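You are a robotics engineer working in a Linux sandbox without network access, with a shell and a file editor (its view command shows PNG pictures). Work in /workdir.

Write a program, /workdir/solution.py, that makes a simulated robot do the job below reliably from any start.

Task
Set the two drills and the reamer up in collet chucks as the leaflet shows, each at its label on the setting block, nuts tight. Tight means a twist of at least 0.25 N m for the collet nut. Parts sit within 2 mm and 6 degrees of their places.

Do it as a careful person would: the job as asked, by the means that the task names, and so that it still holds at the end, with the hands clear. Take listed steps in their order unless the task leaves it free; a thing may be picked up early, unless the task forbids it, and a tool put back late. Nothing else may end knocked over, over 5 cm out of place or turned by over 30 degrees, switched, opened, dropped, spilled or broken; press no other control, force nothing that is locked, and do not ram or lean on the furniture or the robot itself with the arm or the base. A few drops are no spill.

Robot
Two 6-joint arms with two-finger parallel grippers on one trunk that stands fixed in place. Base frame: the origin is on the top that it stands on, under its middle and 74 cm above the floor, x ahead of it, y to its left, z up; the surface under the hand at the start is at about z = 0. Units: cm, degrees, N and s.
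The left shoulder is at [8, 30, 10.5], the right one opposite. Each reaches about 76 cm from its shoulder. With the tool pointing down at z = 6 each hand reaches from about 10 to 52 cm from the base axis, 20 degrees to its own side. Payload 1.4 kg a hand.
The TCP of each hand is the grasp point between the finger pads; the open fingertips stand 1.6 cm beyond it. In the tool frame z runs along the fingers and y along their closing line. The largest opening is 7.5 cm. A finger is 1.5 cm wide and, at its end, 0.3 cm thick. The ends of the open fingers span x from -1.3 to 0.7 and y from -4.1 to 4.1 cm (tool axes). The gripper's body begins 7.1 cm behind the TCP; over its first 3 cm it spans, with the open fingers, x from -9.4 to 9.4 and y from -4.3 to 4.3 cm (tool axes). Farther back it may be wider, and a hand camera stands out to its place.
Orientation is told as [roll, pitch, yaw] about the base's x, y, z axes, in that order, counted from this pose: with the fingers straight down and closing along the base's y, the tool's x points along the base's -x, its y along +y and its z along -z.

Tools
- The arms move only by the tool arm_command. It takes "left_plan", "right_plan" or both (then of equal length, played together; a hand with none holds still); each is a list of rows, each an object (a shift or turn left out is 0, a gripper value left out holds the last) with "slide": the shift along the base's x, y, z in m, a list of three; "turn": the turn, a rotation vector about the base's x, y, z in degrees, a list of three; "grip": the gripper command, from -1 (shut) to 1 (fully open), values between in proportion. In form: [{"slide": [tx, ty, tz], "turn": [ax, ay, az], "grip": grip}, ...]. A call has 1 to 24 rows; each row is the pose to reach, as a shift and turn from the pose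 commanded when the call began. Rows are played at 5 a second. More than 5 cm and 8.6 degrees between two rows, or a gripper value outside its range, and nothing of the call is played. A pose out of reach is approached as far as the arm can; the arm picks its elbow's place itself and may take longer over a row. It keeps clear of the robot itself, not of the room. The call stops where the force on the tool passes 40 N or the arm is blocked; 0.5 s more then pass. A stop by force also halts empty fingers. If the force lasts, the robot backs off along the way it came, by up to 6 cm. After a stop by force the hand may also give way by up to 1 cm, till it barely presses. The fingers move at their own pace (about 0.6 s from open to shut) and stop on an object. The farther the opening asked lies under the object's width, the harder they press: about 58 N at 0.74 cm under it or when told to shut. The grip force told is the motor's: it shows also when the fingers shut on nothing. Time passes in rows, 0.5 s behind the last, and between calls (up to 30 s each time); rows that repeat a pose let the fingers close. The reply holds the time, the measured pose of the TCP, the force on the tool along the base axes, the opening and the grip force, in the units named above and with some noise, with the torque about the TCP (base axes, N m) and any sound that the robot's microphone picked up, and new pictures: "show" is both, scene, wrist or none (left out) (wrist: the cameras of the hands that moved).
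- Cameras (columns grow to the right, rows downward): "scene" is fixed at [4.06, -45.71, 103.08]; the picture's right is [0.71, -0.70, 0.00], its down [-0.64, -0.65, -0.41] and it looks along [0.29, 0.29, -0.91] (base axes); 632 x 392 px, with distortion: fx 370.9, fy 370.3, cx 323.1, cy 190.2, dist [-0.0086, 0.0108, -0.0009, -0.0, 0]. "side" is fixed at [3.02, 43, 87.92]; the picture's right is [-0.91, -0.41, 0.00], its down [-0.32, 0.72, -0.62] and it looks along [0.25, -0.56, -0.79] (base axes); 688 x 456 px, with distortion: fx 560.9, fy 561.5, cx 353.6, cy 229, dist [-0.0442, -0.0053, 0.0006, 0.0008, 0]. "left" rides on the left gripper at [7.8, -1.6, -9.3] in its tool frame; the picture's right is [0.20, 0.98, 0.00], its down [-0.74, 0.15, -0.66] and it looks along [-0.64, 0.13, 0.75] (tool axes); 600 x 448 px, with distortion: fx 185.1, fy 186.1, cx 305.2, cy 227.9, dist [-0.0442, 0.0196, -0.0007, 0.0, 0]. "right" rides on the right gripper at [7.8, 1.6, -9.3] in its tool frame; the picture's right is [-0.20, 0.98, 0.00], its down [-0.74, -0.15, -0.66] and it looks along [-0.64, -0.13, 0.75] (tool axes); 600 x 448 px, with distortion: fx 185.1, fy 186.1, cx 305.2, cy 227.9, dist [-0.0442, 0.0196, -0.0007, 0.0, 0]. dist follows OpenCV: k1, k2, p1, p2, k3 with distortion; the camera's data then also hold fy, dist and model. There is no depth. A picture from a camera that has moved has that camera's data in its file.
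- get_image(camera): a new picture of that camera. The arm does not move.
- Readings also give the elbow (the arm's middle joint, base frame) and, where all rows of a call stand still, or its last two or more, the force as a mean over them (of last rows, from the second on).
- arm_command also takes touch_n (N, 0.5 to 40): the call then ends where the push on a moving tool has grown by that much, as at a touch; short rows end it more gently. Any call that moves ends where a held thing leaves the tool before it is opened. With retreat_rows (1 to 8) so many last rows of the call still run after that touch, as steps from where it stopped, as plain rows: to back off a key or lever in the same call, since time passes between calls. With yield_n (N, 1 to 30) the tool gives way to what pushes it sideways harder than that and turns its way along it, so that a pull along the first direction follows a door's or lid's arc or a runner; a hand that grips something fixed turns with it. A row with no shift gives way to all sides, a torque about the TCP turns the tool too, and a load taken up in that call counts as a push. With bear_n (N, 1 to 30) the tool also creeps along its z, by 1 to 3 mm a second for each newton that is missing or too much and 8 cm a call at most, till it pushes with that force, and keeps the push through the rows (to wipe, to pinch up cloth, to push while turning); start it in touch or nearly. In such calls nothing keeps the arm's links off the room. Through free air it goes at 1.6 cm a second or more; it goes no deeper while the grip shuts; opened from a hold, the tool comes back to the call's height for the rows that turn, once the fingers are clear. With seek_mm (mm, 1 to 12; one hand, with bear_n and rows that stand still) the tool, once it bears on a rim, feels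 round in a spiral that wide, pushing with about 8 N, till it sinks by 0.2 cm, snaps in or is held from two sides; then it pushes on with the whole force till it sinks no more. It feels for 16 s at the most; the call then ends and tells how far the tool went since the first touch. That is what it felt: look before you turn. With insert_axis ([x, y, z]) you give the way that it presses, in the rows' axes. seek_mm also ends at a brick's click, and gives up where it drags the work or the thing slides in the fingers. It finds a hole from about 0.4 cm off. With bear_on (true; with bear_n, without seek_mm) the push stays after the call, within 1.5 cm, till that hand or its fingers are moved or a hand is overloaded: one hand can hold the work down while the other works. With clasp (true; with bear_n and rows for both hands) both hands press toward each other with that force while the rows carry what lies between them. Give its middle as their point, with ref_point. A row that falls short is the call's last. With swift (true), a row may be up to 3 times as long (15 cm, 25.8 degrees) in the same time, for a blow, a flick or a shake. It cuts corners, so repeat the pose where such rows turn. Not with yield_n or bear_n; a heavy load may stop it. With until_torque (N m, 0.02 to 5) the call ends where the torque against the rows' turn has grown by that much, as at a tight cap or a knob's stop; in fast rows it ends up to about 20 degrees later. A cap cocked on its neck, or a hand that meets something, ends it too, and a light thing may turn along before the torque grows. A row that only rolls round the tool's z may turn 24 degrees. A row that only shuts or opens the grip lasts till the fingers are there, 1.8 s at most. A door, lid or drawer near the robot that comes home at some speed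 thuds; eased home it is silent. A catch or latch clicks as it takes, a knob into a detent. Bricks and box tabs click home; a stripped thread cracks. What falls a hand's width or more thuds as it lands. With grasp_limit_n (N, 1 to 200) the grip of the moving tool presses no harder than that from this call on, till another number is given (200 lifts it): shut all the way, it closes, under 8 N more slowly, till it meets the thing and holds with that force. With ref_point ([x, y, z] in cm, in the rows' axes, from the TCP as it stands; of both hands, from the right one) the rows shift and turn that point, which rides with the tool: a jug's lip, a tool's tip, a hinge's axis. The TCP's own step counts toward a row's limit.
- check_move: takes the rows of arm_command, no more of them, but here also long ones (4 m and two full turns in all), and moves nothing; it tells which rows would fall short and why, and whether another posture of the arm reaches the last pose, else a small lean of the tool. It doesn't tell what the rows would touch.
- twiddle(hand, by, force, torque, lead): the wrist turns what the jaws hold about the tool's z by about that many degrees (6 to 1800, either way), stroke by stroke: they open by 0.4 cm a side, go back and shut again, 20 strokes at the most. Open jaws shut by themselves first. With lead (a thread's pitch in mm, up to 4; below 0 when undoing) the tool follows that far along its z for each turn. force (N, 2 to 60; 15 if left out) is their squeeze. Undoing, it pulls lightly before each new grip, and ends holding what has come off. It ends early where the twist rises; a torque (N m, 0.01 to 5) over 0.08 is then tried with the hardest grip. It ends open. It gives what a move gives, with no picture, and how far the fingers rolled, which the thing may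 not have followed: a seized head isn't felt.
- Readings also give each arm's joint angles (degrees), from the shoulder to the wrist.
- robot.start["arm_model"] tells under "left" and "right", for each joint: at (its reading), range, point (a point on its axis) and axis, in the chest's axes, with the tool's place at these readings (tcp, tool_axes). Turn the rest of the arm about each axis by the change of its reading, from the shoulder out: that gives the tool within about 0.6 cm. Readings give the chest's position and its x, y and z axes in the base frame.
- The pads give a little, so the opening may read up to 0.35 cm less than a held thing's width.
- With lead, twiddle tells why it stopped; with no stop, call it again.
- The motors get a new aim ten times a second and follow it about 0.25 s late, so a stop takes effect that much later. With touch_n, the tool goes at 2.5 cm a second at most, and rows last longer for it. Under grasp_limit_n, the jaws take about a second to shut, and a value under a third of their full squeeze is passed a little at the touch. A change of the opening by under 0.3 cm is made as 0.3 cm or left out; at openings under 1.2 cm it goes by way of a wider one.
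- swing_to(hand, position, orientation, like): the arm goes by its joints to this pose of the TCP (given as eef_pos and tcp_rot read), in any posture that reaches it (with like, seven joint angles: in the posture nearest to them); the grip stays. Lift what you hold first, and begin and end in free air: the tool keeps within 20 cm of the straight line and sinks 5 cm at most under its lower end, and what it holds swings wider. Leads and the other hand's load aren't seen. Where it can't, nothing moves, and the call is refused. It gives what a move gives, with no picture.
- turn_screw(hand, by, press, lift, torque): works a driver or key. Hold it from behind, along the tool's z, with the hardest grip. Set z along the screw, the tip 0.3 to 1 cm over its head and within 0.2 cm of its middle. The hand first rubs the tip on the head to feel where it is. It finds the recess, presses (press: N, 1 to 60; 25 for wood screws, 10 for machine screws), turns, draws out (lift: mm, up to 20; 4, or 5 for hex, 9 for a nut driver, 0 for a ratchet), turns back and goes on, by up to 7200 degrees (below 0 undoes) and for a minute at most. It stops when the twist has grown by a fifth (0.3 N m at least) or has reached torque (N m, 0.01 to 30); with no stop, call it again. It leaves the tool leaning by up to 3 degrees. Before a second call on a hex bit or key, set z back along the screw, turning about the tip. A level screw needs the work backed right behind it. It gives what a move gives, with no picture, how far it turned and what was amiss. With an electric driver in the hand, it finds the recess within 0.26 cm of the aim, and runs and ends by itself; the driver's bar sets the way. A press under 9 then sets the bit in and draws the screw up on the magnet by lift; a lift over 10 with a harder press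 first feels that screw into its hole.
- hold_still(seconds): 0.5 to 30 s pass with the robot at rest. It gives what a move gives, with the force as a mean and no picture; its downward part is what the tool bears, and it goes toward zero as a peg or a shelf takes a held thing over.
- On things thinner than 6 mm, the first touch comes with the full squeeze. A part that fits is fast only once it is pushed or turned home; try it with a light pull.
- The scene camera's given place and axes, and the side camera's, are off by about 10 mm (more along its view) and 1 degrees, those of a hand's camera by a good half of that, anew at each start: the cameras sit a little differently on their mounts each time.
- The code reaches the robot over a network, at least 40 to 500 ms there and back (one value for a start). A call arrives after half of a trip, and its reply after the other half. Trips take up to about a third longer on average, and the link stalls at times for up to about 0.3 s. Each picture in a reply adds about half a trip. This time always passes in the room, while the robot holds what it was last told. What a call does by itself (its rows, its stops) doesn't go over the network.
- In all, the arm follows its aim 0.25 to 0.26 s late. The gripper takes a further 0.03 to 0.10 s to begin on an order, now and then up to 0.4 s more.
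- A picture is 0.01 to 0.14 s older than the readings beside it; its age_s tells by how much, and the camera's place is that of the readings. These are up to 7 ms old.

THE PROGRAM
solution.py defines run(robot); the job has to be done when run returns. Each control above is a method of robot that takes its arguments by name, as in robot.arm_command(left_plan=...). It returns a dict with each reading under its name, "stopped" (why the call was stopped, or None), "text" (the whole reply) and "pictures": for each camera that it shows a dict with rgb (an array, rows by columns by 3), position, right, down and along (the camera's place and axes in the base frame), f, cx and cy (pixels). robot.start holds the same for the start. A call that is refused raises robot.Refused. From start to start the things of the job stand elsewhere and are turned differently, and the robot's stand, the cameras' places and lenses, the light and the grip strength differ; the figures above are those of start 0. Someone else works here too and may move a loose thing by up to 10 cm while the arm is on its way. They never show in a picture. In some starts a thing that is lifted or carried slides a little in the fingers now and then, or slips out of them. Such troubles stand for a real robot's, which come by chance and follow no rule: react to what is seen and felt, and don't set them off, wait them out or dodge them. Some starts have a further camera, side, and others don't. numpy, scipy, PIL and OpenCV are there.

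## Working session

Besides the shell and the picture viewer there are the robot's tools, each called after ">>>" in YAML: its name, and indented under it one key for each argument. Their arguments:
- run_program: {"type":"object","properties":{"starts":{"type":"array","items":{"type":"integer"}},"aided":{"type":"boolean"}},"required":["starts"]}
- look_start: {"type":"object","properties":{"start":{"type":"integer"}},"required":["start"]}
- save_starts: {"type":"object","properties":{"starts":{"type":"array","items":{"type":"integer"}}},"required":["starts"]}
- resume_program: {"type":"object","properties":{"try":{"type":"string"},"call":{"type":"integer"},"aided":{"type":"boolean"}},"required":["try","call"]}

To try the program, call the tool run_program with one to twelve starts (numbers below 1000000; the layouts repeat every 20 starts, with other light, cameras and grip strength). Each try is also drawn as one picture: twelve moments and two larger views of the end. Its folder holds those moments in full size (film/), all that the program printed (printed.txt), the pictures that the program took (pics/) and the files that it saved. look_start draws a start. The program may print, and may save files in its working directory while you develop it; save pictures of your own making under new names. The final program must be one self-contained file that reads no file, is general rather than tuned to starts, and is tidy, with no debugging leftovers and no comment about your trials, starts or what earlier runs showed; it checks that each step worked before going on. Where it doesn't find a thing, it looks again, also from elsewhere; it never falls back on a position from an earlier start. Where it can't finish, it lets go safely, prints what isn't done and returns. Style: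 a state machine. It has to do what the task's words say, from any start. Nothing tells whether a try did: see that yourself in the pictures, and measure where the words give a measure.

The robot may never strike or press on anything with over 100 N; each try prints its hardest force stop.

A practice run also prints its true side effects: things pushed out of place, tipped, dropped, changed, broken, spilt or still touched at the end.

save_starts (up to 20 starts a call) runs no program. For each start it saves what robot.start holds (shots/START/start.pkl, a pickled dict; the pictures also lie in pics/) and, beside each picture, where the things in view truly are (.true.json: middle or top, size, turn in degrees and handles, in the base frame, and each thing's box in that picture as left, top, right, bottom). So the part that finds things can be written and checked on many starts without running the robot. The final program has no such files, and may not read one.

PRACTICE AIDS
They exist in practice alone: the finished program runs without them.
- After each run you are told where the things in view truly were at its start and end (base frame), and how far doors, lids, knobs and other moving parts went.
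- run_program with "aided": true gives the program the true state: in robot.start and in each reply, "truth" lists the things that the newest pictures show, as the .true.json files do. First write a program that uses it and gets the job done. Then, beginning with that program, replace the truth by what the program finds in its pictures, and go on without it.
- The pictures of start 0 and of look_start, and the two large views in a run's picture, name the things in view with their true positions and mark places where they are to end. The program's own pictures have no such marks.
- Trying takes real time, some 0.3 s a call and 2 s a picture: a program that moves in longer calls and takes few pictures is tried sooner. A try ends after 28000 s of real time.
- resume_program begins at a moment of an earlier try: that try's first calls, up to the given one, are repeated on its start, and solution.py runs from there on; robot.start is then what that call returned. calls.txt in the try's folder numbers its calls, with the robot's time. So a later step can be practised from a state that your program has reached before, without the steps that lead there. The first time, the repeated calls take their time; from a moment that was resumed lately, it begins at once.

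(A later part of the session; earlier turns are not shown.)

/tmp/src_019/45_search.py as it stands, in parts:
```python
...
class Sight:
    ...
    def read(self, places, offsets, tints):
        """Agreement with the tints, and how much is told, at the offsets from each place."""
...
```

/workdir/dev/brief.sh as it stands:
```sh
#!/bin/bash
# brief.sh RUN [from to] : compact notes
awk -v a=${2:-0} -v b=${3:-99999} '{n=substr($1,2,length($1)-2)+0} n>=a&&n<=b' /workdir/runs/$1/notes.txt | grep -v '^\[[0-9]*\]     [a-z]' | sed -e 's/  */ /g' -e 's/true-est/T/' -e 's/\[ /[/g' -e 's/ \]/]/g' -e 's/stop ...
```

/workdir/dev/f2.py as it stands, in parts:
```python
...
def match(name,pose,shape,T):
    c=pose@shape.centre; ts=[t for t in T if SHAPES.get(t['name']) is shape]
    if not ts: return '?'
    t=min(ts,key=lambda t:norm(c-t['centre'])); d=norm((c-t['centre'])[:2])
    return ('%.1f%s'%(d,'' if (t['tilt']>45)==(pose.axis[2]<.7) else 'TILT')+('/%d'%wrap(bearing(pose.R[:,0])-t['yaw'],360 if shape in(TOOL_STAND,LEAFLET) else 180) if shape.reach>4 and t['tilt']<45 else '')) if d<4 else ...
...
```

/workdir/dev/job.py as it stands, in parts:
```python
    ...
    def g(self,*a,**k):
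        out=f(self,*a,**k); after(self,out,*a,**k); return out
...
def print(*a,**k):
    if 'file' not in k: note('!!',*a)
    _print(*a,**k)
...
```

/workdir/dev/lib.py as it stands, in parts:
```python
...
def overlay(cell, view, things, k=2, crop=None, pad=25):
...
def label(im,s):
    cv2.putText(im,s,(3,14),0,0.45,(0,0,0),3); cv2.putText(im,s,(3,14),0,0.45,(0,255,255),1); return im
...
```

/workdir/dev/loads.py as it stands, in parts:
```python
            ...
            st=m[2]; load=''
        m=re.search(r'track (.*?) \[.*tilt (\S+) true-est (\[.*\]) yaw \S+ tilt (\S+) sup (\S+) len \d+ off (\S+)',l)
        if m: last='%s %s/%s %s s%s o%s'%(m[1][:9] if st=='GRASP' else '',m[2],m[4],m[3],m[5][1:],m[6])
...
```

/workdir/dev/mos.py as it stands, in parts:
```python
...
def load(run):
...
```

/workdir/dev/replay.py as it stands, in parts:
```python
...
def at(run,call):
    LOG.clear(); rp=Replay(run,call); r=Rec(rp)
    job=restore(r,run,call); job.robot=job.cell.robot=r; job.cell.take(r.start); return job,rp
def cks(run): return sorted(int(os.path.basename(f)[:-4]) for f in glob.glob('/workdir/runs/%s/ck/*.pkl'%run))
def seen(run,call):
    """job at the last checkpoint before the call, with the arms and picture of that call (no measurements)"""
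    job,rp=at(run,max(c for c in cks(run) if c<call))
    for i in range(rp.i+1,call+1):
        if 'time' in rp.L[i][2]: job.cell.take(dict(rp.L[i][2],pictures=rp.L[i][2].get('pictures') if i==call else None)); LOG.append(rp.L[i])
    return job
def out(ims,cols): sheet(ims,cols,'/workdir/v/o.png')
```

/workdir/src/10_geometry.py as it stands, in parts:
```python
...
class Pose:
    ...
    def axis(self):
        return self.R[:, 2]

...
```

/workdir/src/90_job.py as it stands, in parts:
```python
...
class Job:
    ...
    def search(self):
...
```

```bash
cd /workdir && W=150 dev/brief.sh 020_start100 82 | grep -v 'resembl\|grip p\|stopped' | head -50; echo; W=150 dev/brief.sh 020_start103 9 75 | grep -v 'resembl\|grip p\|stopped\|play p\|peer\|== [AGC]'
```

```text
[83] track chuck [41.88 -17.56 2.09] yaw -130.3 tilt 90.9 T [0.22 0.16 0.31] yaw 1.0 tilt 90 sup 0.48 len 396 off 1.2
[83] == CHOOSE t=257
[83] plan right chuck [41.88 -17.56 2.09] yaw -130.3 tilt 90.9 T [0.22 0.16 0.31] yaw 1.0 tilt 90 -> None pitch -50 tilt 41
[83] == APPROACH t=257
[85] track chuck [41.78 -16.7 2.15] yaw 4.5 tilt 89.2 T [0.32 -0.7 0.25] yaw 1.0 tilt 90 sup 0.65 len 396 off 2.4
[85] == CHOOSE t=267
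[85] plan right chuck [41.78 -16.7 2.15] yaw 4.5 tilt 89.2 T [0.32 -0.7 0.25] yaw 1.0 tilt 90 -> None pitch 53 tilt 36
[85] == APPROACH t=267
[87] track chuck [41.85 -17.71 2.2] yaw 176.5 tilt 88.8 T [0.25 0.31 0.2] yaw 1.0 tilt 90 sup 0.59 len 374 off 1.4
[87] == CHOOSE t=276
[87] plan right chuck [41.85 -17.71 2.2] yaw 176.5 tilt 88.8 T [0.25 0.31 0.2] yaw 1.0 tilt 90 -> 0 pitch 45 tilt 44
[87] == APPROACH t=276
[88] track chuck [41.76 -17.68 2.4] yaw 175.9 tilt 91.0 T [0.34 0.28 -0.] yaw 1.0 tilt 90 sup 0.54 len 390 off 2.2
[88] == CHOOSE t=279
[88] plan right chuck [41.76 -17.68 2.4] yaw 175.9 tilt 91.0 T [0.34 0.28 -0.] yaw 1.0 tilt 90 -> None pitch -50 tilt 41
[88] == APPROACH t=279
[90] track chuck [41.83 -17.14 2.41] yaw 179.8 tilt 90.1 T [0.27 -0.26 -0.01] yaw 1.0 tilt 90 sup 0.71 len 395 off 0.8
[90] == GRASP t=288
[91] track chuck [41.82 -17.14 2.26] yaw 179.9 tilt 90.2 T [0.28 -0.26 0.14] yaw 1.0 tilt 90 sup 0.71 len 438 off 3.8
[92] play p [41.88 -20.33 2.53] w 5.33 F [0.23 0.11 0.41] T [-0.01 -0.02 -0.02]
[94] track chuck [41.81 -17.85 4.17] yaw -160.8 tilt 85.2 T [0.29 -0.05 -0.07] yaw 17.0 tilt 86 sup 0.73 len 346 off 5.2
[94] == CARRY t=295
[96] track chuck [30.65 -18.32 10.72] yaw -44.8 tilt 0.4 T [0.25 0.32 0.28] yaw 135.0 tilt 2 sup 0.68 len 366 off 1.0
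[96] == INSERT t=302
[98] load [0.09 3.6 0.23] F [0.02 0.56 -3.74] w 3.11
[99] play p [30.7 -18.53 8.88] w 3.11 F [0.4 -0.1 -4.] T [0.02 0.01 0.01]
[99] load [0.17 -0.28 0.4] True F [0.4 -0.1 -4.] w 3.11
[99] == RELEASE t=308
[101] track chuck [30.68 -18.4 6.08] yaw -44.0 tilt 0.4 T [0.32 0.4 -0.08] yaw 135.0 tilt 0 sup 0.72 len 419 off 1.1
[101] == FINISH t=311
[101] !! Not done at the red label: no chuck is set in, no large collet is set in, no spot drill is set in, no nut is set in
[101] !! Not done at the blue label: no chuck is set in, no small collet is set in, no twist drill is set in, no nut is set in
[101] !! Not done at the yellow label: no medium collet is set in, no reamer is set in, no nut is set in
[103] END t=320 cpu=72 rss=416

[9] hints []
[9] == SEARCH t=24
[9] == INSPECT t=24
[14] examine [10.7 0.1 1.25] 2 0.71 nut [10.7 0.1 1.25] tilt 0
[14] accept nut [10.71 0.15 1.25] yaw -0.0 tilt 0.0 T [-0.11 0.05 0.05] yaw -1.0 tilt 0 0.0
[14] == SEARCH t=56
[14] == INSPECT t=56
[20] examine [25.7 2.77 2.3] 2 0.41 chuck [25.1 2.77 2.1] tilt 90
[20] accept chuck [25.14 2.78 2.01] yaw -97.1 tilt 90.6 T [-0.14 0.22 0.09] yaw -96.0 tilt 90 0.0
[20] == SEARCH t=91
[20] plan left chuck [25.14 2.78 2.01] yaw -97.1 tilt 90.6 T [-0.14 0.22 0.09] yaw -96.0 tilt 90 -> 1 pitch 75 tilt 22
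[22] track chuck [25.16 2.84 2.03] yaw 82.8 tilt 93.9 T [-0.16 0.16 0.07] yaw -96.0 tilt 90 sup 0.67 len 293 off 2.7
[22] plan right chuck [25.16 2.84 2.03] yaw 82.8 tilt 93.9 T [-0.16 0.16 0.07] yaw -96.0 tilt 90 -> None pitch 75 tilt 35
[26] track chuck [25.04 2.79 2.3] yaw 76.6 tilt 91.4 T [-0.04 0.21 -0.2] yaw -96.0 tilt 90 sup 0.70 len 254 off 1.3
[26] plan right chuck [25.04 2.79 2.3] yaw 76.6 tilt 91.4 T [-0.04 0.21 -0.2] yaw -96.0 tilt 90 -> None pitch -50 tilt 44
[29] track chuck [25.36 2.7 2.11] yaw -96.7 tilt 90.1 T [-0.36 0.3 -0.01] yaw -96.0 tilt 90 sup 0.74 len 348 off 1.5
[29] plan left chuck [25.36 2.7 2.11] yaw -96.7 tilt 90.1 T [-0.36 0.3 -0.01] yaw -96.0 tilt 90 -> 1 pitch 75 tilt 21
[33] track chuck [25.09 2.93 2.07] yaw -97.3 tilt 92.7 T [-0.09 0.07 0.03] yaw -96.0 tilt 90 sup 0.67 len 294 off 1.7
[34] track chuck [25.08 2.91 2.06] yaw -97.4 tilt 92.7 T [-0.08 0.09 0.04] yaw -96.0 tilt 90 sup 0.58 len 296 off 0.7
[39] track chuck [24.92 2.82 3.96] yaw -97.5 tilt 88.4 T [-0.32 0.08 -0.46] yaw -96.0 tilt 82 sup 0.52 len 258 off 3.4
[39] !! carry: the chuck cannot be set down as it is held
[39] == RECOVER t=171
[41] track chuck [22.34 -1.83 3.79] yaw 89.9 tilt 87.3 T [0.16 -0.07 -0.69] yaw 92.0 tilt 81 sup 0.62 len 268 off 0.7
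[41] == INSERT t=180
[42] == RELEASE t=181
[44] track chuck [22.43 -1.88 2.19] yaw 90.0 tilt 92.5 T [0.07 -0.02 -0.09] yaw 91.0 tilt 90 sup 0.61 len 307 off 1.7
[44] plan right chuck [22.43 -1.88 2.19] yaw 90.0 tilt 92.5 T [0.07 -0.02 -0.09] yaw 91.0 tilt 90 -> 2 pitch 75 tilt 17
[48] track chuck [22.39 -2.02 2.17] yaw 90.0 tilt 92.4 T [0.11 0.12 -0.07] yaw 91.0 tilt 90 sup 0.52 len 289 off 2.9
[49] track chuck [22.48 -2.04 1.85] yaw -100.1 tilt 87.7 T [0.02 0.14 0.25] yaw 91.0 tilt 90 sup 0.55 len 285 off 1.7
[52] track chuck [23.24 -1.75 3.62] yaw -106.4 tilt 86.0 T [0.06 0.05 -0.92] yaw 89.0 tilt 70 NOFIT
[52] track chuck [23.06 -1.82 2.83] yaw -139.6 tilt 74.5 T [0.24 0.12 -0.13] yaw 89.0 tilt 70 sup 0.50 len 261 off 1.7
[52] !! carry: the chuck cannot be set down as it is held
[52] == RECOVER t=205
[54] track chuck [20.5 -1.47 3.62] yaw 9.8 tilt 85.2 T [0.4 0.07 -0.22] yaw -137.0 tilt 83 sup 0.62 len 338 off 0.8
[54] == INSERT t=213
[55] == RELEASE t=216
[57] track chuck [21.97 -2.15 2.45] yaw 71.9 tilt 94.3 T [0.33 0.15 -0.35] yaw -134.0 tilt 90 sup 0.53 len 304 off 1.1
[57] plan right chuck [21.97 -2.15 2.45] yaw 71.9 tilt 94.3 T [0.33 0.15 -0.35] yaw -134.0 tilt 90 -> None pitch 75 tilt 19
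[58] track chuck [22.02 -2.17 2.46] yaw 75.1 tilt 94.3 T [0.28 0.17 -0.36] yaw -134.0 tilt 90 sup 0.52 len 264 off 1.9
[59] track chuck [21.72 -2.04 1.87] yaw 45.1 tilt 89.9 T [0.58 0.04 0.23] yaw -134.0 tilt 90 sup 0.52 len 272 off 2.1
[62] track chuck [21.49 -1.66 3.8] yaw 45.0 tilt 88.7 T [0.61 0.26 -1.] yaw -134.0 tilt 65 NOFIT
[62] track chuck [21.71 -1.97 3.76] yaw 70.8 tilt 86.3 T [0.39 0.57 -0.96] yaw -134.0 tilt 65 sup 0.50 len 258 off 2.3
[64] track chuck [30.62 -36.71 10.14] yaw -30.8 tilt 1.3 T [1.98 -0.59 0.76] yaw 69.0 tilt 41 NOFIT
[64] track chuck [30.62 -36.71 10.14] yaw -30.8 tilt 1.3 T [1.98 -0.59 0.76] yaw 69.0 tilt 41 NOFIT
[64] track chuck [30.62 -36.71 10.14] yaw -30.8 tilt 1.3 T [1.98 -0.59 0.76] yaw 69.0 tilt 41 NOFIT
[64] !! carry: the chuck cannot be made out between the fingers
[64] == RECOVER t=236
[65] track chuck [30.52 -36.36 11.32] yaw -2.5 tilt 4.7 T [1.78 0.06 0.58] yaw 98.0 tilt 36 NOFIT
[65] track chuck [30.53 -36.32 11.21] yaw 24.6 tilt 5.1 T [1.77 0.02 0.69] yaw 98.0 tilt 36 sup 0.44 len 268 off 1.0
[65] == INSERT t=240
[66] track chuck [30.02 -36.75 9.69] yaw 1.5 tilt 4.4 T [1.78 -0.45 0.71] yaw 75.0 tilt 33 NOFIT
[66] track chuck [30.01 -36.74 9.68] yaw 2.3 tilt 4.4 T [1.79 -0.46 0.72] yaw 75.0 tilt 33 sup 0.34 len 279 off 1.0
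[67] track chuck [30.4 -36.61 9.6] yaw -0.5 tilt 0.4 T [1.7 -0.69 0.7] yaw 71.0 tilt 34 NOFIT
[67] track chuck [30.41 -36.61 9.6] yaw -1.1 tilt 0.4 T [1.69 -0.69 0.7] yaw 71.0 tilt 34 sup 0.32 len 272 off 0.7
[67] load [0.03 3.48 0.42] F [0.18 -0.45 -2.89] w 3.14
[68] load [0.73 0.85 2.33] False F [0.9 -0.9 -2.] w 3.14
[69] load [0.37 0.04 1.37] True F [0.8 0.6 -1.] w 3.12
[69] == RELEASE t=249
[71] track chuck [30.37 -36.65 6.13] yaw -0.6 tilt 0.0 T [1.53 -1.05 0.77] yaw 99.0 tilt 87 NOFIT
[71] !! release: the chuck does not sit in its place
[71] == RECOVER t=252
```

```bash
cd /workdir && cat > dev/x.py <<'E'
exec(open('/workdir/dev/replay.py').read())
import re,collections
S=collections.defaultdict(list)
for run in sorted(os.path.basename(d) for d in glob.glob('/workdir/runs/020*')):
    N=open('/workdir/runs/%s/notes.txt'%run).read().split('\n'); state=None; last_tr=None; before=None
    for i,l in enumerate(N):
        m=re.match(r'\[(\d+)\] == (\w+)',l)
        if m:
            if m[2]=='CARRY' and state=='GRASP' and 'chuck' in last_tr:
                try: job,_=at(run,int(m[1]))
                except Exception as e: print(e); continue
                mv=job.move; g=mv.grasp
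                if abs(mv.planned.axis[2])<.9 or 0: print(run,m[1],'pitch %.0f'%np.degrees(np.arctan2(-g.R[2,0],-g.R[2,2])),mv.hold,'|',re.findall(r'tilt (\S+)',before),'->',re.findall(r'tilt (\S+)',last_tr),'w',mv.arm.width)
            state=m[2]
        if ' track ' in l: last_tr=l
        if ' grip ' in l: before=last_tr
        m=re.search(r'track (\w+ ?[a-z]*) \[.*sup (\S+)',l)
        if m and state in('CARRY','INSERT'): S[m[1]].append(float(m[2]))
for k,v in S.items(): print(k,np.sort(v)[:12],len(v),np.median(v))
E
python3 dev/x.py
```

```text
020_start100 36 pitch 75 Hold(height=7.6, depth=np.float64(1.1), width=3.18, roll=0.0, play=2.1) | ['88.4', '90'] -> ['85.9', '87'] w 3.15
020_start100 53 pitch -75 Hold(height=2.2, depth=np.float64(0.7), width=1.75, roll=0.0, play=2.1) | ['70.9', '70'] -> ['71.3', '71'] w 1.96
020_start100 64 pitch 60 Hold(height=7.6, depth=np.float64(0.4), width=3.18, roll=0.0, play=2.1) | ['95.9', '90'] -> ['91.9', '87'] w 3.11
020_start100 79 pitch 53 Hold(height=7.6, depth=np.float64(0.4), width=3.18, roll=0.0, play=2.1) | ['88.7', '90'] -> ['85.8', '87'] w 3.11
020_start100 94 pitch -50 Hold(height=7.6, depth=np.float64(0.4), width=3.18, roll=0.0, play=2.1) | ['90.2', '90'] -> ['85.2', '86'] w 3.11
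020_start103 39 pitch 75 Hold(height=7.6, depth=np.float64(0.4), width=3.18, roll=0.0, play=2.1) | ['92.7', '90'] -> ['88.4', '82'] w 3.12
020_start103 52 pitch 75 Hold(height=7.6, depth=np.float64(0.4), width=3.18, roll=0.0, play=2.1) | ['87.7', '90'] -> ['74.5', '70'] w 3.16
020_start103 62 pitch 75 Hold(height=7.6, depth=np.float64(0.4), width=3.18, roll=0.0, play=2.1) | ['89.9', '90'] -> ['86.3', '65'] w 3.14
020_start103 114 pitch -90 Hold(height=4.75, depth=np.float64(0.2), width=4.6, roll=0.0, play=2.1) | ['87.4', '87'] -> ['88.5', '87'] w 4.93
020_start103 126 pitch 53 Hold(height=7.6, depth=np.float64(0.4), width=3.18, roll=0.0, play=2.1) | ['90.2', '90'] -> ['79.9', '78'] w 3.16
020_start107 54 pitch 60 Hold(height=7.6, depth=np.float64(1.0), width=3.18, roll=0.0, play=2.1) | ['90.3', '90'] -> ['80.1', '80'] w 3.13
020_start113 46 pitch 105 Hold(height=4.75, depth=np.float64(0.7), width=4.6, roll=0.0, play=2.1) | ['90.5', '90'] -> ['91.2', '91'] w 4.83
020_start113 56 pitch 53 Hold(height=7.6, depth=np.float64(0.4), width=3.18, roll=0.0, play=2.1) | ['92.1', '90'] -> ['89.3', '87'] w 3.16
020_start115 50 pitch 105 Hold(height=4.75, depth=np.float64(0.5), width=4.6, roll=0.0, play=2.1) | ['90.9', '90'] -> ['92.7', '91'] w 4.95
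020_start115 59 pitch 53 Hold(height=7.6, depth=np.float64(0.4), width=3.18, roll=0.0, play=2.1) | ['89.9', '90'] -> ['80.3', '81'] w 3.12
chuck [0.32 0.34 0.44 0.47 0.49 0.5  0.5  0.51 0.51 0.52 0.52 0.53] 44 0.59
medium collet [0.34 0.35 0.36 0.36 0.47 0.66 0.7  0.72 0.75 0.75] 10 0.565
small collet [0.69 0.7  0.73 0.74 0.74 0.75] 6 0.735
large collet [0.44 0.46 0.47 0.49 0.63 0.68 0.73 0.74 0.8 ] 9 0.63
reamer [0.65 0.65 0.67 0.74 0.77 0.79] 6 0.7050000000000001
twist drill [0.88 0.89 0.89 0.89 0.94 0.95] 6 0.89
spot drill [0.68 0.72 0.76 0.77 0.84 0.84] 6 0.765
nut [0.63 0.65 0.65 0.69 0.69 0.7  0.71 0.71 0.71 0.73 0.74 0.74] 18 0.72
```

```bash
cd /workdir && for r in 113 115 117 107 122; do echo $r; grep -B4 -A3 '!!' runs/020_start$r/notes.txt | sed -e 's/  */ /g' -e 's/true-est/T/' | grep -v 'stopped\|== ' | cut -c1-150; done
```

```text
113
[59] track chuck [30.71 -9.85 10.19] yaw 89.0 tilt 0.4 T [-0.01 0.45 0.01] yaw 72.0 tilt 3 NOFIT
[59] track chuck [30.72 -9.85 10.19] yaw 88.6 tilt 0.4 T [-0.02 0.45 0.01] yaw 72.0 tilt 3 sup 0.47 len 294 off 0.7
[60] track chuck [ 30.73 -10.01 9.83] yaw 89.6 tilt 0.4 T [ 0.07 0.41 -0.03] yaw 73.0 tilt 3 NOFIT
[60] track chuck [ 30.7 -10.04 9.88] yaw -112.5 tilt 4.0 T [ 0.1 0.44 -0.08] yaw 73.0 tilt 3 sup 0.55 len 356 off 1.4
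[60] !! insert: the left arm cannot reach along its way
[62] track chuck [ 30.79 -10.39 11.3 ] yaw -90.4 tilt 0.7 T [ 0.01 0.39 -0.1 ] yaw 94.0 tilt 1 sup 0.52 len 329 off 1.1
--
[175] play p [ 30.69 -28.18 10.82] w 3.67 F [-0.7 -1.2 0.2] T [-0.06 -0.03 0.01]
[176] !! tighten: the fingers did not close on the nut
[177] grip p [ 30.78 -29.3 10.67] w 1.21 F [ 0.25 -1.06 0.69] T [-0.04 0.04 0.01]
115
[93] track large collet [ 19.97 -43.32 1.75] yaw 0.0 tilt 0.1 T [-0.07 -0.58 0.05] yaw -131.0 tilt 0 sup 0.56 len 260 off 0.4
[93] resemblance large collet 0.72
[94] track large collet [ 19.97 -43.32 1.75] yaw 0.0 tilt 0.1 T [-4.07 -3.78 0.05] yaw -131.0 tilt 0 NOFIT
[94] !! grasp: the large collet is not where it was
[97] grip p [ 19.72 -42.45 6.22] w 5.7 F [-0.23 0.15 -0.04] T [ 0.02 0.02 -0.01]
[100] hints [array([ 16.4, -47. , 1. ]), array([55.4, 6.4, 1. ]), array([46.4, 13. , 1. ]), array([ 33.2, -12.8, 6.6]), array([38.6, -4.4, 1. ])]
117
[58] track medium collet [ 22.31 -37.65 4.09] yaw -0.1 tilt 0.5 T [-0.31 -0.05 0.01] yaw 63.0 tilt 0 sup 0.70 len 289 off 2.3
[59] ['heard: thud']
[59] !! carry: the medium collet has slipped out of the fingers
[63] hints [array([ 32.6, -23. , 1. ]), array([ 27.8 , -58.4 , 2.54]), array([ 21.8, -60.8, 1. ]), array([ 27.8 , -30.2 , 5.79]), array([48.8, 4.6, 1.
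--
[80] resemblance medium collet 0.17
[81] play p [ 37.52 -23.56 1.96] w 4.51 F [ 0.25 -2.02 2.24] T [-0.06 -0.08 -0.02]
[82] grip p [ 37.66 -23.49 1.93] w 2.42 F [ 0.17 -0.82 0.92] T [-0.01 -0.04 -0.02]
[83] !! grasp: the medium collet has slipped out of the fingers
[86] grip p [ 37.56 -23.48 4.26] w 1.2 F [-0.02 -0.4 -0.04] T [-0.01 0.03 -0.01]
[89] hints [array([ 36.2, -20.6, 1. ]), array([ 29. , -58.4 , 2.55]), array([ 21.8, -60.8, 1. ]), array([ 32., -26., 1.])]
--
[104] plan right small collet [ 15.95 -62.15 1.75] yaw 0.0 tilt 0.0 T [0.05 0.15 0.05] yaw -72.0 tilt 0 -> 1 pitch 15 tilt 15
[106] track small collet [ 15.95 -62.15 1.75] yaw 0.0 tilt 0.0 T [ 5.15 -7.15 0.05] yaw -74.0 tilt 0 NOFIT
[106] !! approach: the small collet is not where it was
[109] grip p [ 15.37 -60.33 9.02] w 6.08 F [ 0.06 -0.54 0.14] T [ 0.01 -0.02 -0.03]
[112] hints [array([ 27.2 , -58.4 , 2.55]), array([ 21.8, -69.8, 1. ]), array([ 21.8, -61.4, 1. ]), array([ 18.2, -14. , 1. ])]
107
122
```

```bash
cd /workdir && W=190 dev/brief.sh 020_start113 140 186 | grep -v '== [AGC]\|resembl'; python3 - <<'E'
import pickle
L=pickle.load(open('/workdir/runs/020_start113/log.pkl','rb'))
for i in range(168,178):
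    n,k,o=L[i]; print(i,len(k.get('right_plan',[])),o['right_eef_pos'],o['right_tcp_rot'],o['right_width'],o['right_wrist_torque'],o['right_contact_force'],(o['stopped'] or '')[:60])
E
```

```text
[140] track nut [22.03 10.24 1.23] yaw -0.0 tilt 0.1 T [-0.13 0.16 0.07] yaw -166.0 tilt 0 sup 0.67 len 230 off 1.5
[141] play p [22. 10. 2.2] w 6.1 F [-0.71 -0.91 0.07] T [-0.05 0. 0.01]
[142] grip p [22.05 9.99 2.18] w 4.06 F [-0.69 -1.1 0.86] T [-0.02 -0.04 -0.02]
[143] track nut [22.22 10.19 3.41] yaw -0.0 tilt 0.4 T [-0.22 0.01 0.09] yaw -166.0 tilt 0 sup 0.78 len 190 off 1.9
[144] track nut [30.59 -27.02 19.98] yaw -56.1 tilt 0.7 T [0.31 0.32 0.12] yaw 138.0 tilt 1 sup 0.69 len 190 off 0.7
[144] == INSERT t=367
[146] load [0.1 8. 0.33] F [0.54 0.57 -0.4] w 4.06
[147] stopped: row 21 (right hand): the force on the tool changed by as much as was asked; the
[147] play p [30.4 -26.9 11.48] w 4.06 F [-1.2 0. -1.3] T [-0.13 0.02 -0.01]
[147] load [0.18 -0.1 0.41] True F [-1.2 0. -1.3] w 4.06
[147] == RELEASE t=375
[148] grip p [30.41 -26.86 11.48] w 6.15 F [-0.2 0.24 -0.07] T [0. 0.01 0.]
[149] track nut [30.63 -26.89 10.57] yaw -91.4 tilt 0.4 T [0.37 0.39 0.03] yaw 138.0 tilt 0 sup 0.54 len 200 off 0.8
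[149] == TIGHTEN t=378
[175] stopped: row 18 (right hand): the held thing left the tool; the commanded pose is now th
[175] play p [30.69 -28.18 10.82] w 3.67 F [-0.7 -1.2 0.2] T [-0.06 -0.03 0.01]
[176] stopped: row 4 (right hand): the held thing left the tool; the commanded pose is now the
[176] !! tighten: the fingers did not close on the nut
[176] == RECOVER t=500
[177] grip p [30.78 -29.3 10.67] w 1.21 F [0.25 -1.06 0.69] T [-0.04 0.04 0.01]
[178] == TIGHTEN t=503
[183] stopped: row 6 (right hand): the torque grew by the amount asked; the commanded pose is 
[183] play p [30.34 -27.36 11.03] w 4.08 F [-0.7 0.4 -0.4] T [0. -0.07 0.03]
[186] grip p [30.5 -27.08 11.01] w 5.85 F [0.34 -0.35 0.8] T [0.01 0.04 0.03]
168 19 [31.5, -26.25, 11.21] [1.2, -1.5, 38.8] 5.24 [-0.01, -0.02, -0.01] [1.4, -0.1, 0.3] 
169 20 [31.05, -26.54, 11.4] [0.8, 0.7, -90.3] 4.06 [0.04, -0.18, 0.09] [0.4, -3.2, 3.1] 
170 19 [31.41, -26.24, 11.12] [1.1, -1.3, 38.9] 5.27 [0.0, 0.03, -0.02] [-0.9, -0.4, -0.2] 
171 20 [31.05, -26.53, 11.33] [0.8, 0.9, -90.1] 4.06 [0.07, -0.08, 0.05] [-0.6, -1.2, 2.8] 
172 19 [31.45, -26.29, 10.98] [1.4, -1.6, 39.0] 5.25 [0.0, 0.02, 0.01] [0.6, 0.4, -0.9] 
173 20 [31.1, -26.53, 11.19] [0.7, 0.7, -90.1] 4.03 [0.07, -0.16, 0.08] [0.4, -1.1, 0.4] 
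174 19 [31.39, -26.27, 10.98] [1.5, -1.4, 38.8] 5.24 [-0.03, -0.02, -0.01] [1.2, 0.3, -0.6] 
175 20 [31.3, -27.78, 10.92] [0.5, -3.1, -77.5] 3.67 [-0.06, -0.03, 0.01] [-0.7, -1.2, 0.2] stopped in row 18 (right hand): the held thing left the tool
176 4 [31.38, -29.1, 10.77] [0.5, -6.9, -80.1] 0.0 [-0.03, 0.01, -0.01] [-0.5, 0.1, -0.5] stopped in row 4 (right hand): the held thing left the tool;
177 3 [31.41, -28.9, 10.76] [0.7, -6.3, -80.2] 1.21 [-0.04, 0.04, 0.01] [0.6, -1.2, 0.8] 
```

```bash
cd /workdir && python3 - <<'E'
import pickle, numpy as np
L=pickle.load(open('/workdir/runs/020_start113/log.pkl','rb'))
for i in (173,175,176):
    n,k,o=L[i]; print(i,{a:b for a,b in k.items() if 'plan' not in a}); print([ (np.round(np.array(r['slide'])*100,2).tolist(),np.round(r['turn'],1).tolist()) for r in k['right_plan'][-4:]]); print('\n'.join(l for l in o['text'].split('\n') if not l.startswith('left') and 'chest' not in l and 'truth' not in l)[:900])
for i in range(178,187):
    n,k,o=L[i]; print(i,len(k.get('right_plan',[])),o['right_eef_pos'],o['right_tcp_rot'],o['right_width'],o['right_wrist_torque'],o['right_contact_force'],(o['stopped'] or '')[:60])
E
```

```text
173 {'show': 'none', 'until_torque': 0.3}
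[([-0.13, -0.14, 0.22], [1.5, 3.0, -114.7]), ([-0.13, -0.13, 0.24], [1.6, 3.2, -122.3]), ([-0.13, -0.12, 0.25], [1.8, 3.4, -130.0]), ([-0.13, -0.12, 0.25], [1.8, 3.4, -130.0])]
time: 487.1
right_eef_pos: [31.1, -26.53, 11.19]
right_tcp_rot: [0.7, 0.7, -90.1]
right_contact_force: [0.4, -1.1, 0.4]
right_wrist_torque: [0.07, -0.16, 0.08]
right_width: 4.03
right_grip_force: 25.3
right_joint angles: [-2.6, -5.1, 0.0, 112.6, 71.9, 89.3, 87.5]
right_elbow: [5.61, -30.0, 36.8]
right joints allow a turn about the tool's z of: [20.0, -220.0]
175 {'show': 'none', 'until_torque': 0.3}
[([-0.11, -0.15, 0.2], [1.4, 2.9, -114.7]), ([-0.11, -0.14, 0.22], [1.6, 3.1, -122.3]), ([-0.12, -0.12, 0.24], [1.7, 3.4, -129.9]), ([-0.12, -0.12, 0.24], [1.7, 3.4, -129.9])]
time: 497.3
right_eef_pos: [31.3, -27.78, 10.92]
right_tcp_rot: [0.5, -3.1, -77.5]
right_contact_force: [-0.7, -1.2, 0.2]
right_wrist_torque: [-0.06, -0.03, 0.01]
right_width: 3.67
right_grip_force: 0.6
right_joint angles: [-2.7, -3.0, 0.0, 110.6, 71.1, 92.8, 74.7]
right_elbow: [6.6, -30.0, 36.89]
right joints allow a turn about the tool's z of: [40.0, -210.0]
stopped in row 18 (right hand): the held thing left the tool; the commanded pose is now the measured one
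176 {'show': 'none'}
[([0.0, 0.0, -0.0], [0.0, 0.0, 0.0]), ([0.0, 0.0, -0.0], [-0.0, -0.0, -0.0]), ([-0.08, 1.31, 0.25], [4.3, -0.1, -2.9]), ([-0.08, 1.31, 0.25], [4.3, -0.1, -2.9])]
time: 499.5
right_eef_pos: [31.38, -29.1, 10.77]
right_tcp_rot: [0.5, -6.9, -80.1]
right_contact_force: [-0.5, 0.1, -0.5]
right_wrist_torque: [-0.03, 0.01, -0.01]
right_width: 0.0
right_grip_force: 38.6
right_joint angles: [-3.3, -3.8, 0.0, 111.3, 70.4, 96.6, 76.7]
right_elbow: [6.31, -30.0, 36.8]
right joints allow a turn about the tool's z of: [40.0, -210.0]
stopped in row 4 (right hand): the held thing left the tool; the commanded pose is now the measured one
178 6 [31.35, -28.04, 15.76] [0.8, -5.8, -80.1] 1.21 [-0.04, 0.0, 0.01] [-1.6, -1.0, -1.7] 
179 24 [29.13, -29.28, 24.35] [4.7, -34.2, -8.1] 5.85 [0.0, 0.03, -0.02] [-0.3, -0.8, -0.1] 
180 13 [30.43, -26.74, 13.56] [0.5, -16.5, 24.5] 5.85 [0.01, 0.0, -0.02] [-0.2, -0.3, 0.0] 
181 5 [31.2, -26.38, 11.19] [0.8, -16.5, 24.9] 5.25 [-0.02, -0.01, -0.03] [-0.8, -0.8, 0.4] 
182 12 [31.5, -26.42, 11.08] [-1.6, -16.7, 99.9] 5.25 [0.0, 0.0, 0.02] [0.1, -1.6, -0.4] 
183 23 [31.13, -26.8, 11.1] [-0.5, -16.0, 79.2] 4.08 [0.0, -0.07, 0.03] [-0.7, 0.4, -0.4] stopped in row 6 (right hand): the torque grew by the amount
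184 4 [31.1, -26.66, 11.09] [-0.4, -16.3, 77.4] 4.05 [-0.08, -0.11, 0.23] [-1.1, -0.2, 1.7] 
185 4 [31.07, -26.66, 11.09] [-0.9, -16.3, 76.8] 4.05 [0.07, 0.0, 0.57] [-0.8, -2.9, 1.1] 
186 3 [31.28, -26.52, 11.1] [-1.0, -16.9, 74.1] 5.85 [0.01, 0.04, 0.03] [0.0, 0.1, -0.4] 
```

```bash
cd /workdir && cat > dev/x.py <<'E'
exec(open('/workdir/dev/replay.py').read())
ims=[]
for run,call in (('020_start103',22),('020_start103',39),('020_start103',52),('020_start103',62),('020_start103',64),('020_start100',61),('020_start100',64),('020_start100',66),('020_start100',76),('020_start100',94),('020_start100',24),('020_start113',58)):
    ck=[c for c in cks(run) if c>=call][0]
    job,rp=at(run,call if call in cks(run) else ck)
    part=job.move.part; arm=job.move.arm
    if ck!=call:
        pl=part.placement,part.carrier; job=seen(run,call); part=job.move.part; arm=job.move.arm
    v=job.cell.views.get(arm.name)
    if v is None: continue
    v.image=(v.image/255)**0.6*200
    im=overlay(job.cell,v,[part],k=300,crop=part,pad=15); ims.append(label(im,'%s %d'%(run[-3:],call)))
out(ims,4)
E
python3 dev/x.py
```

```text
(no output)
```

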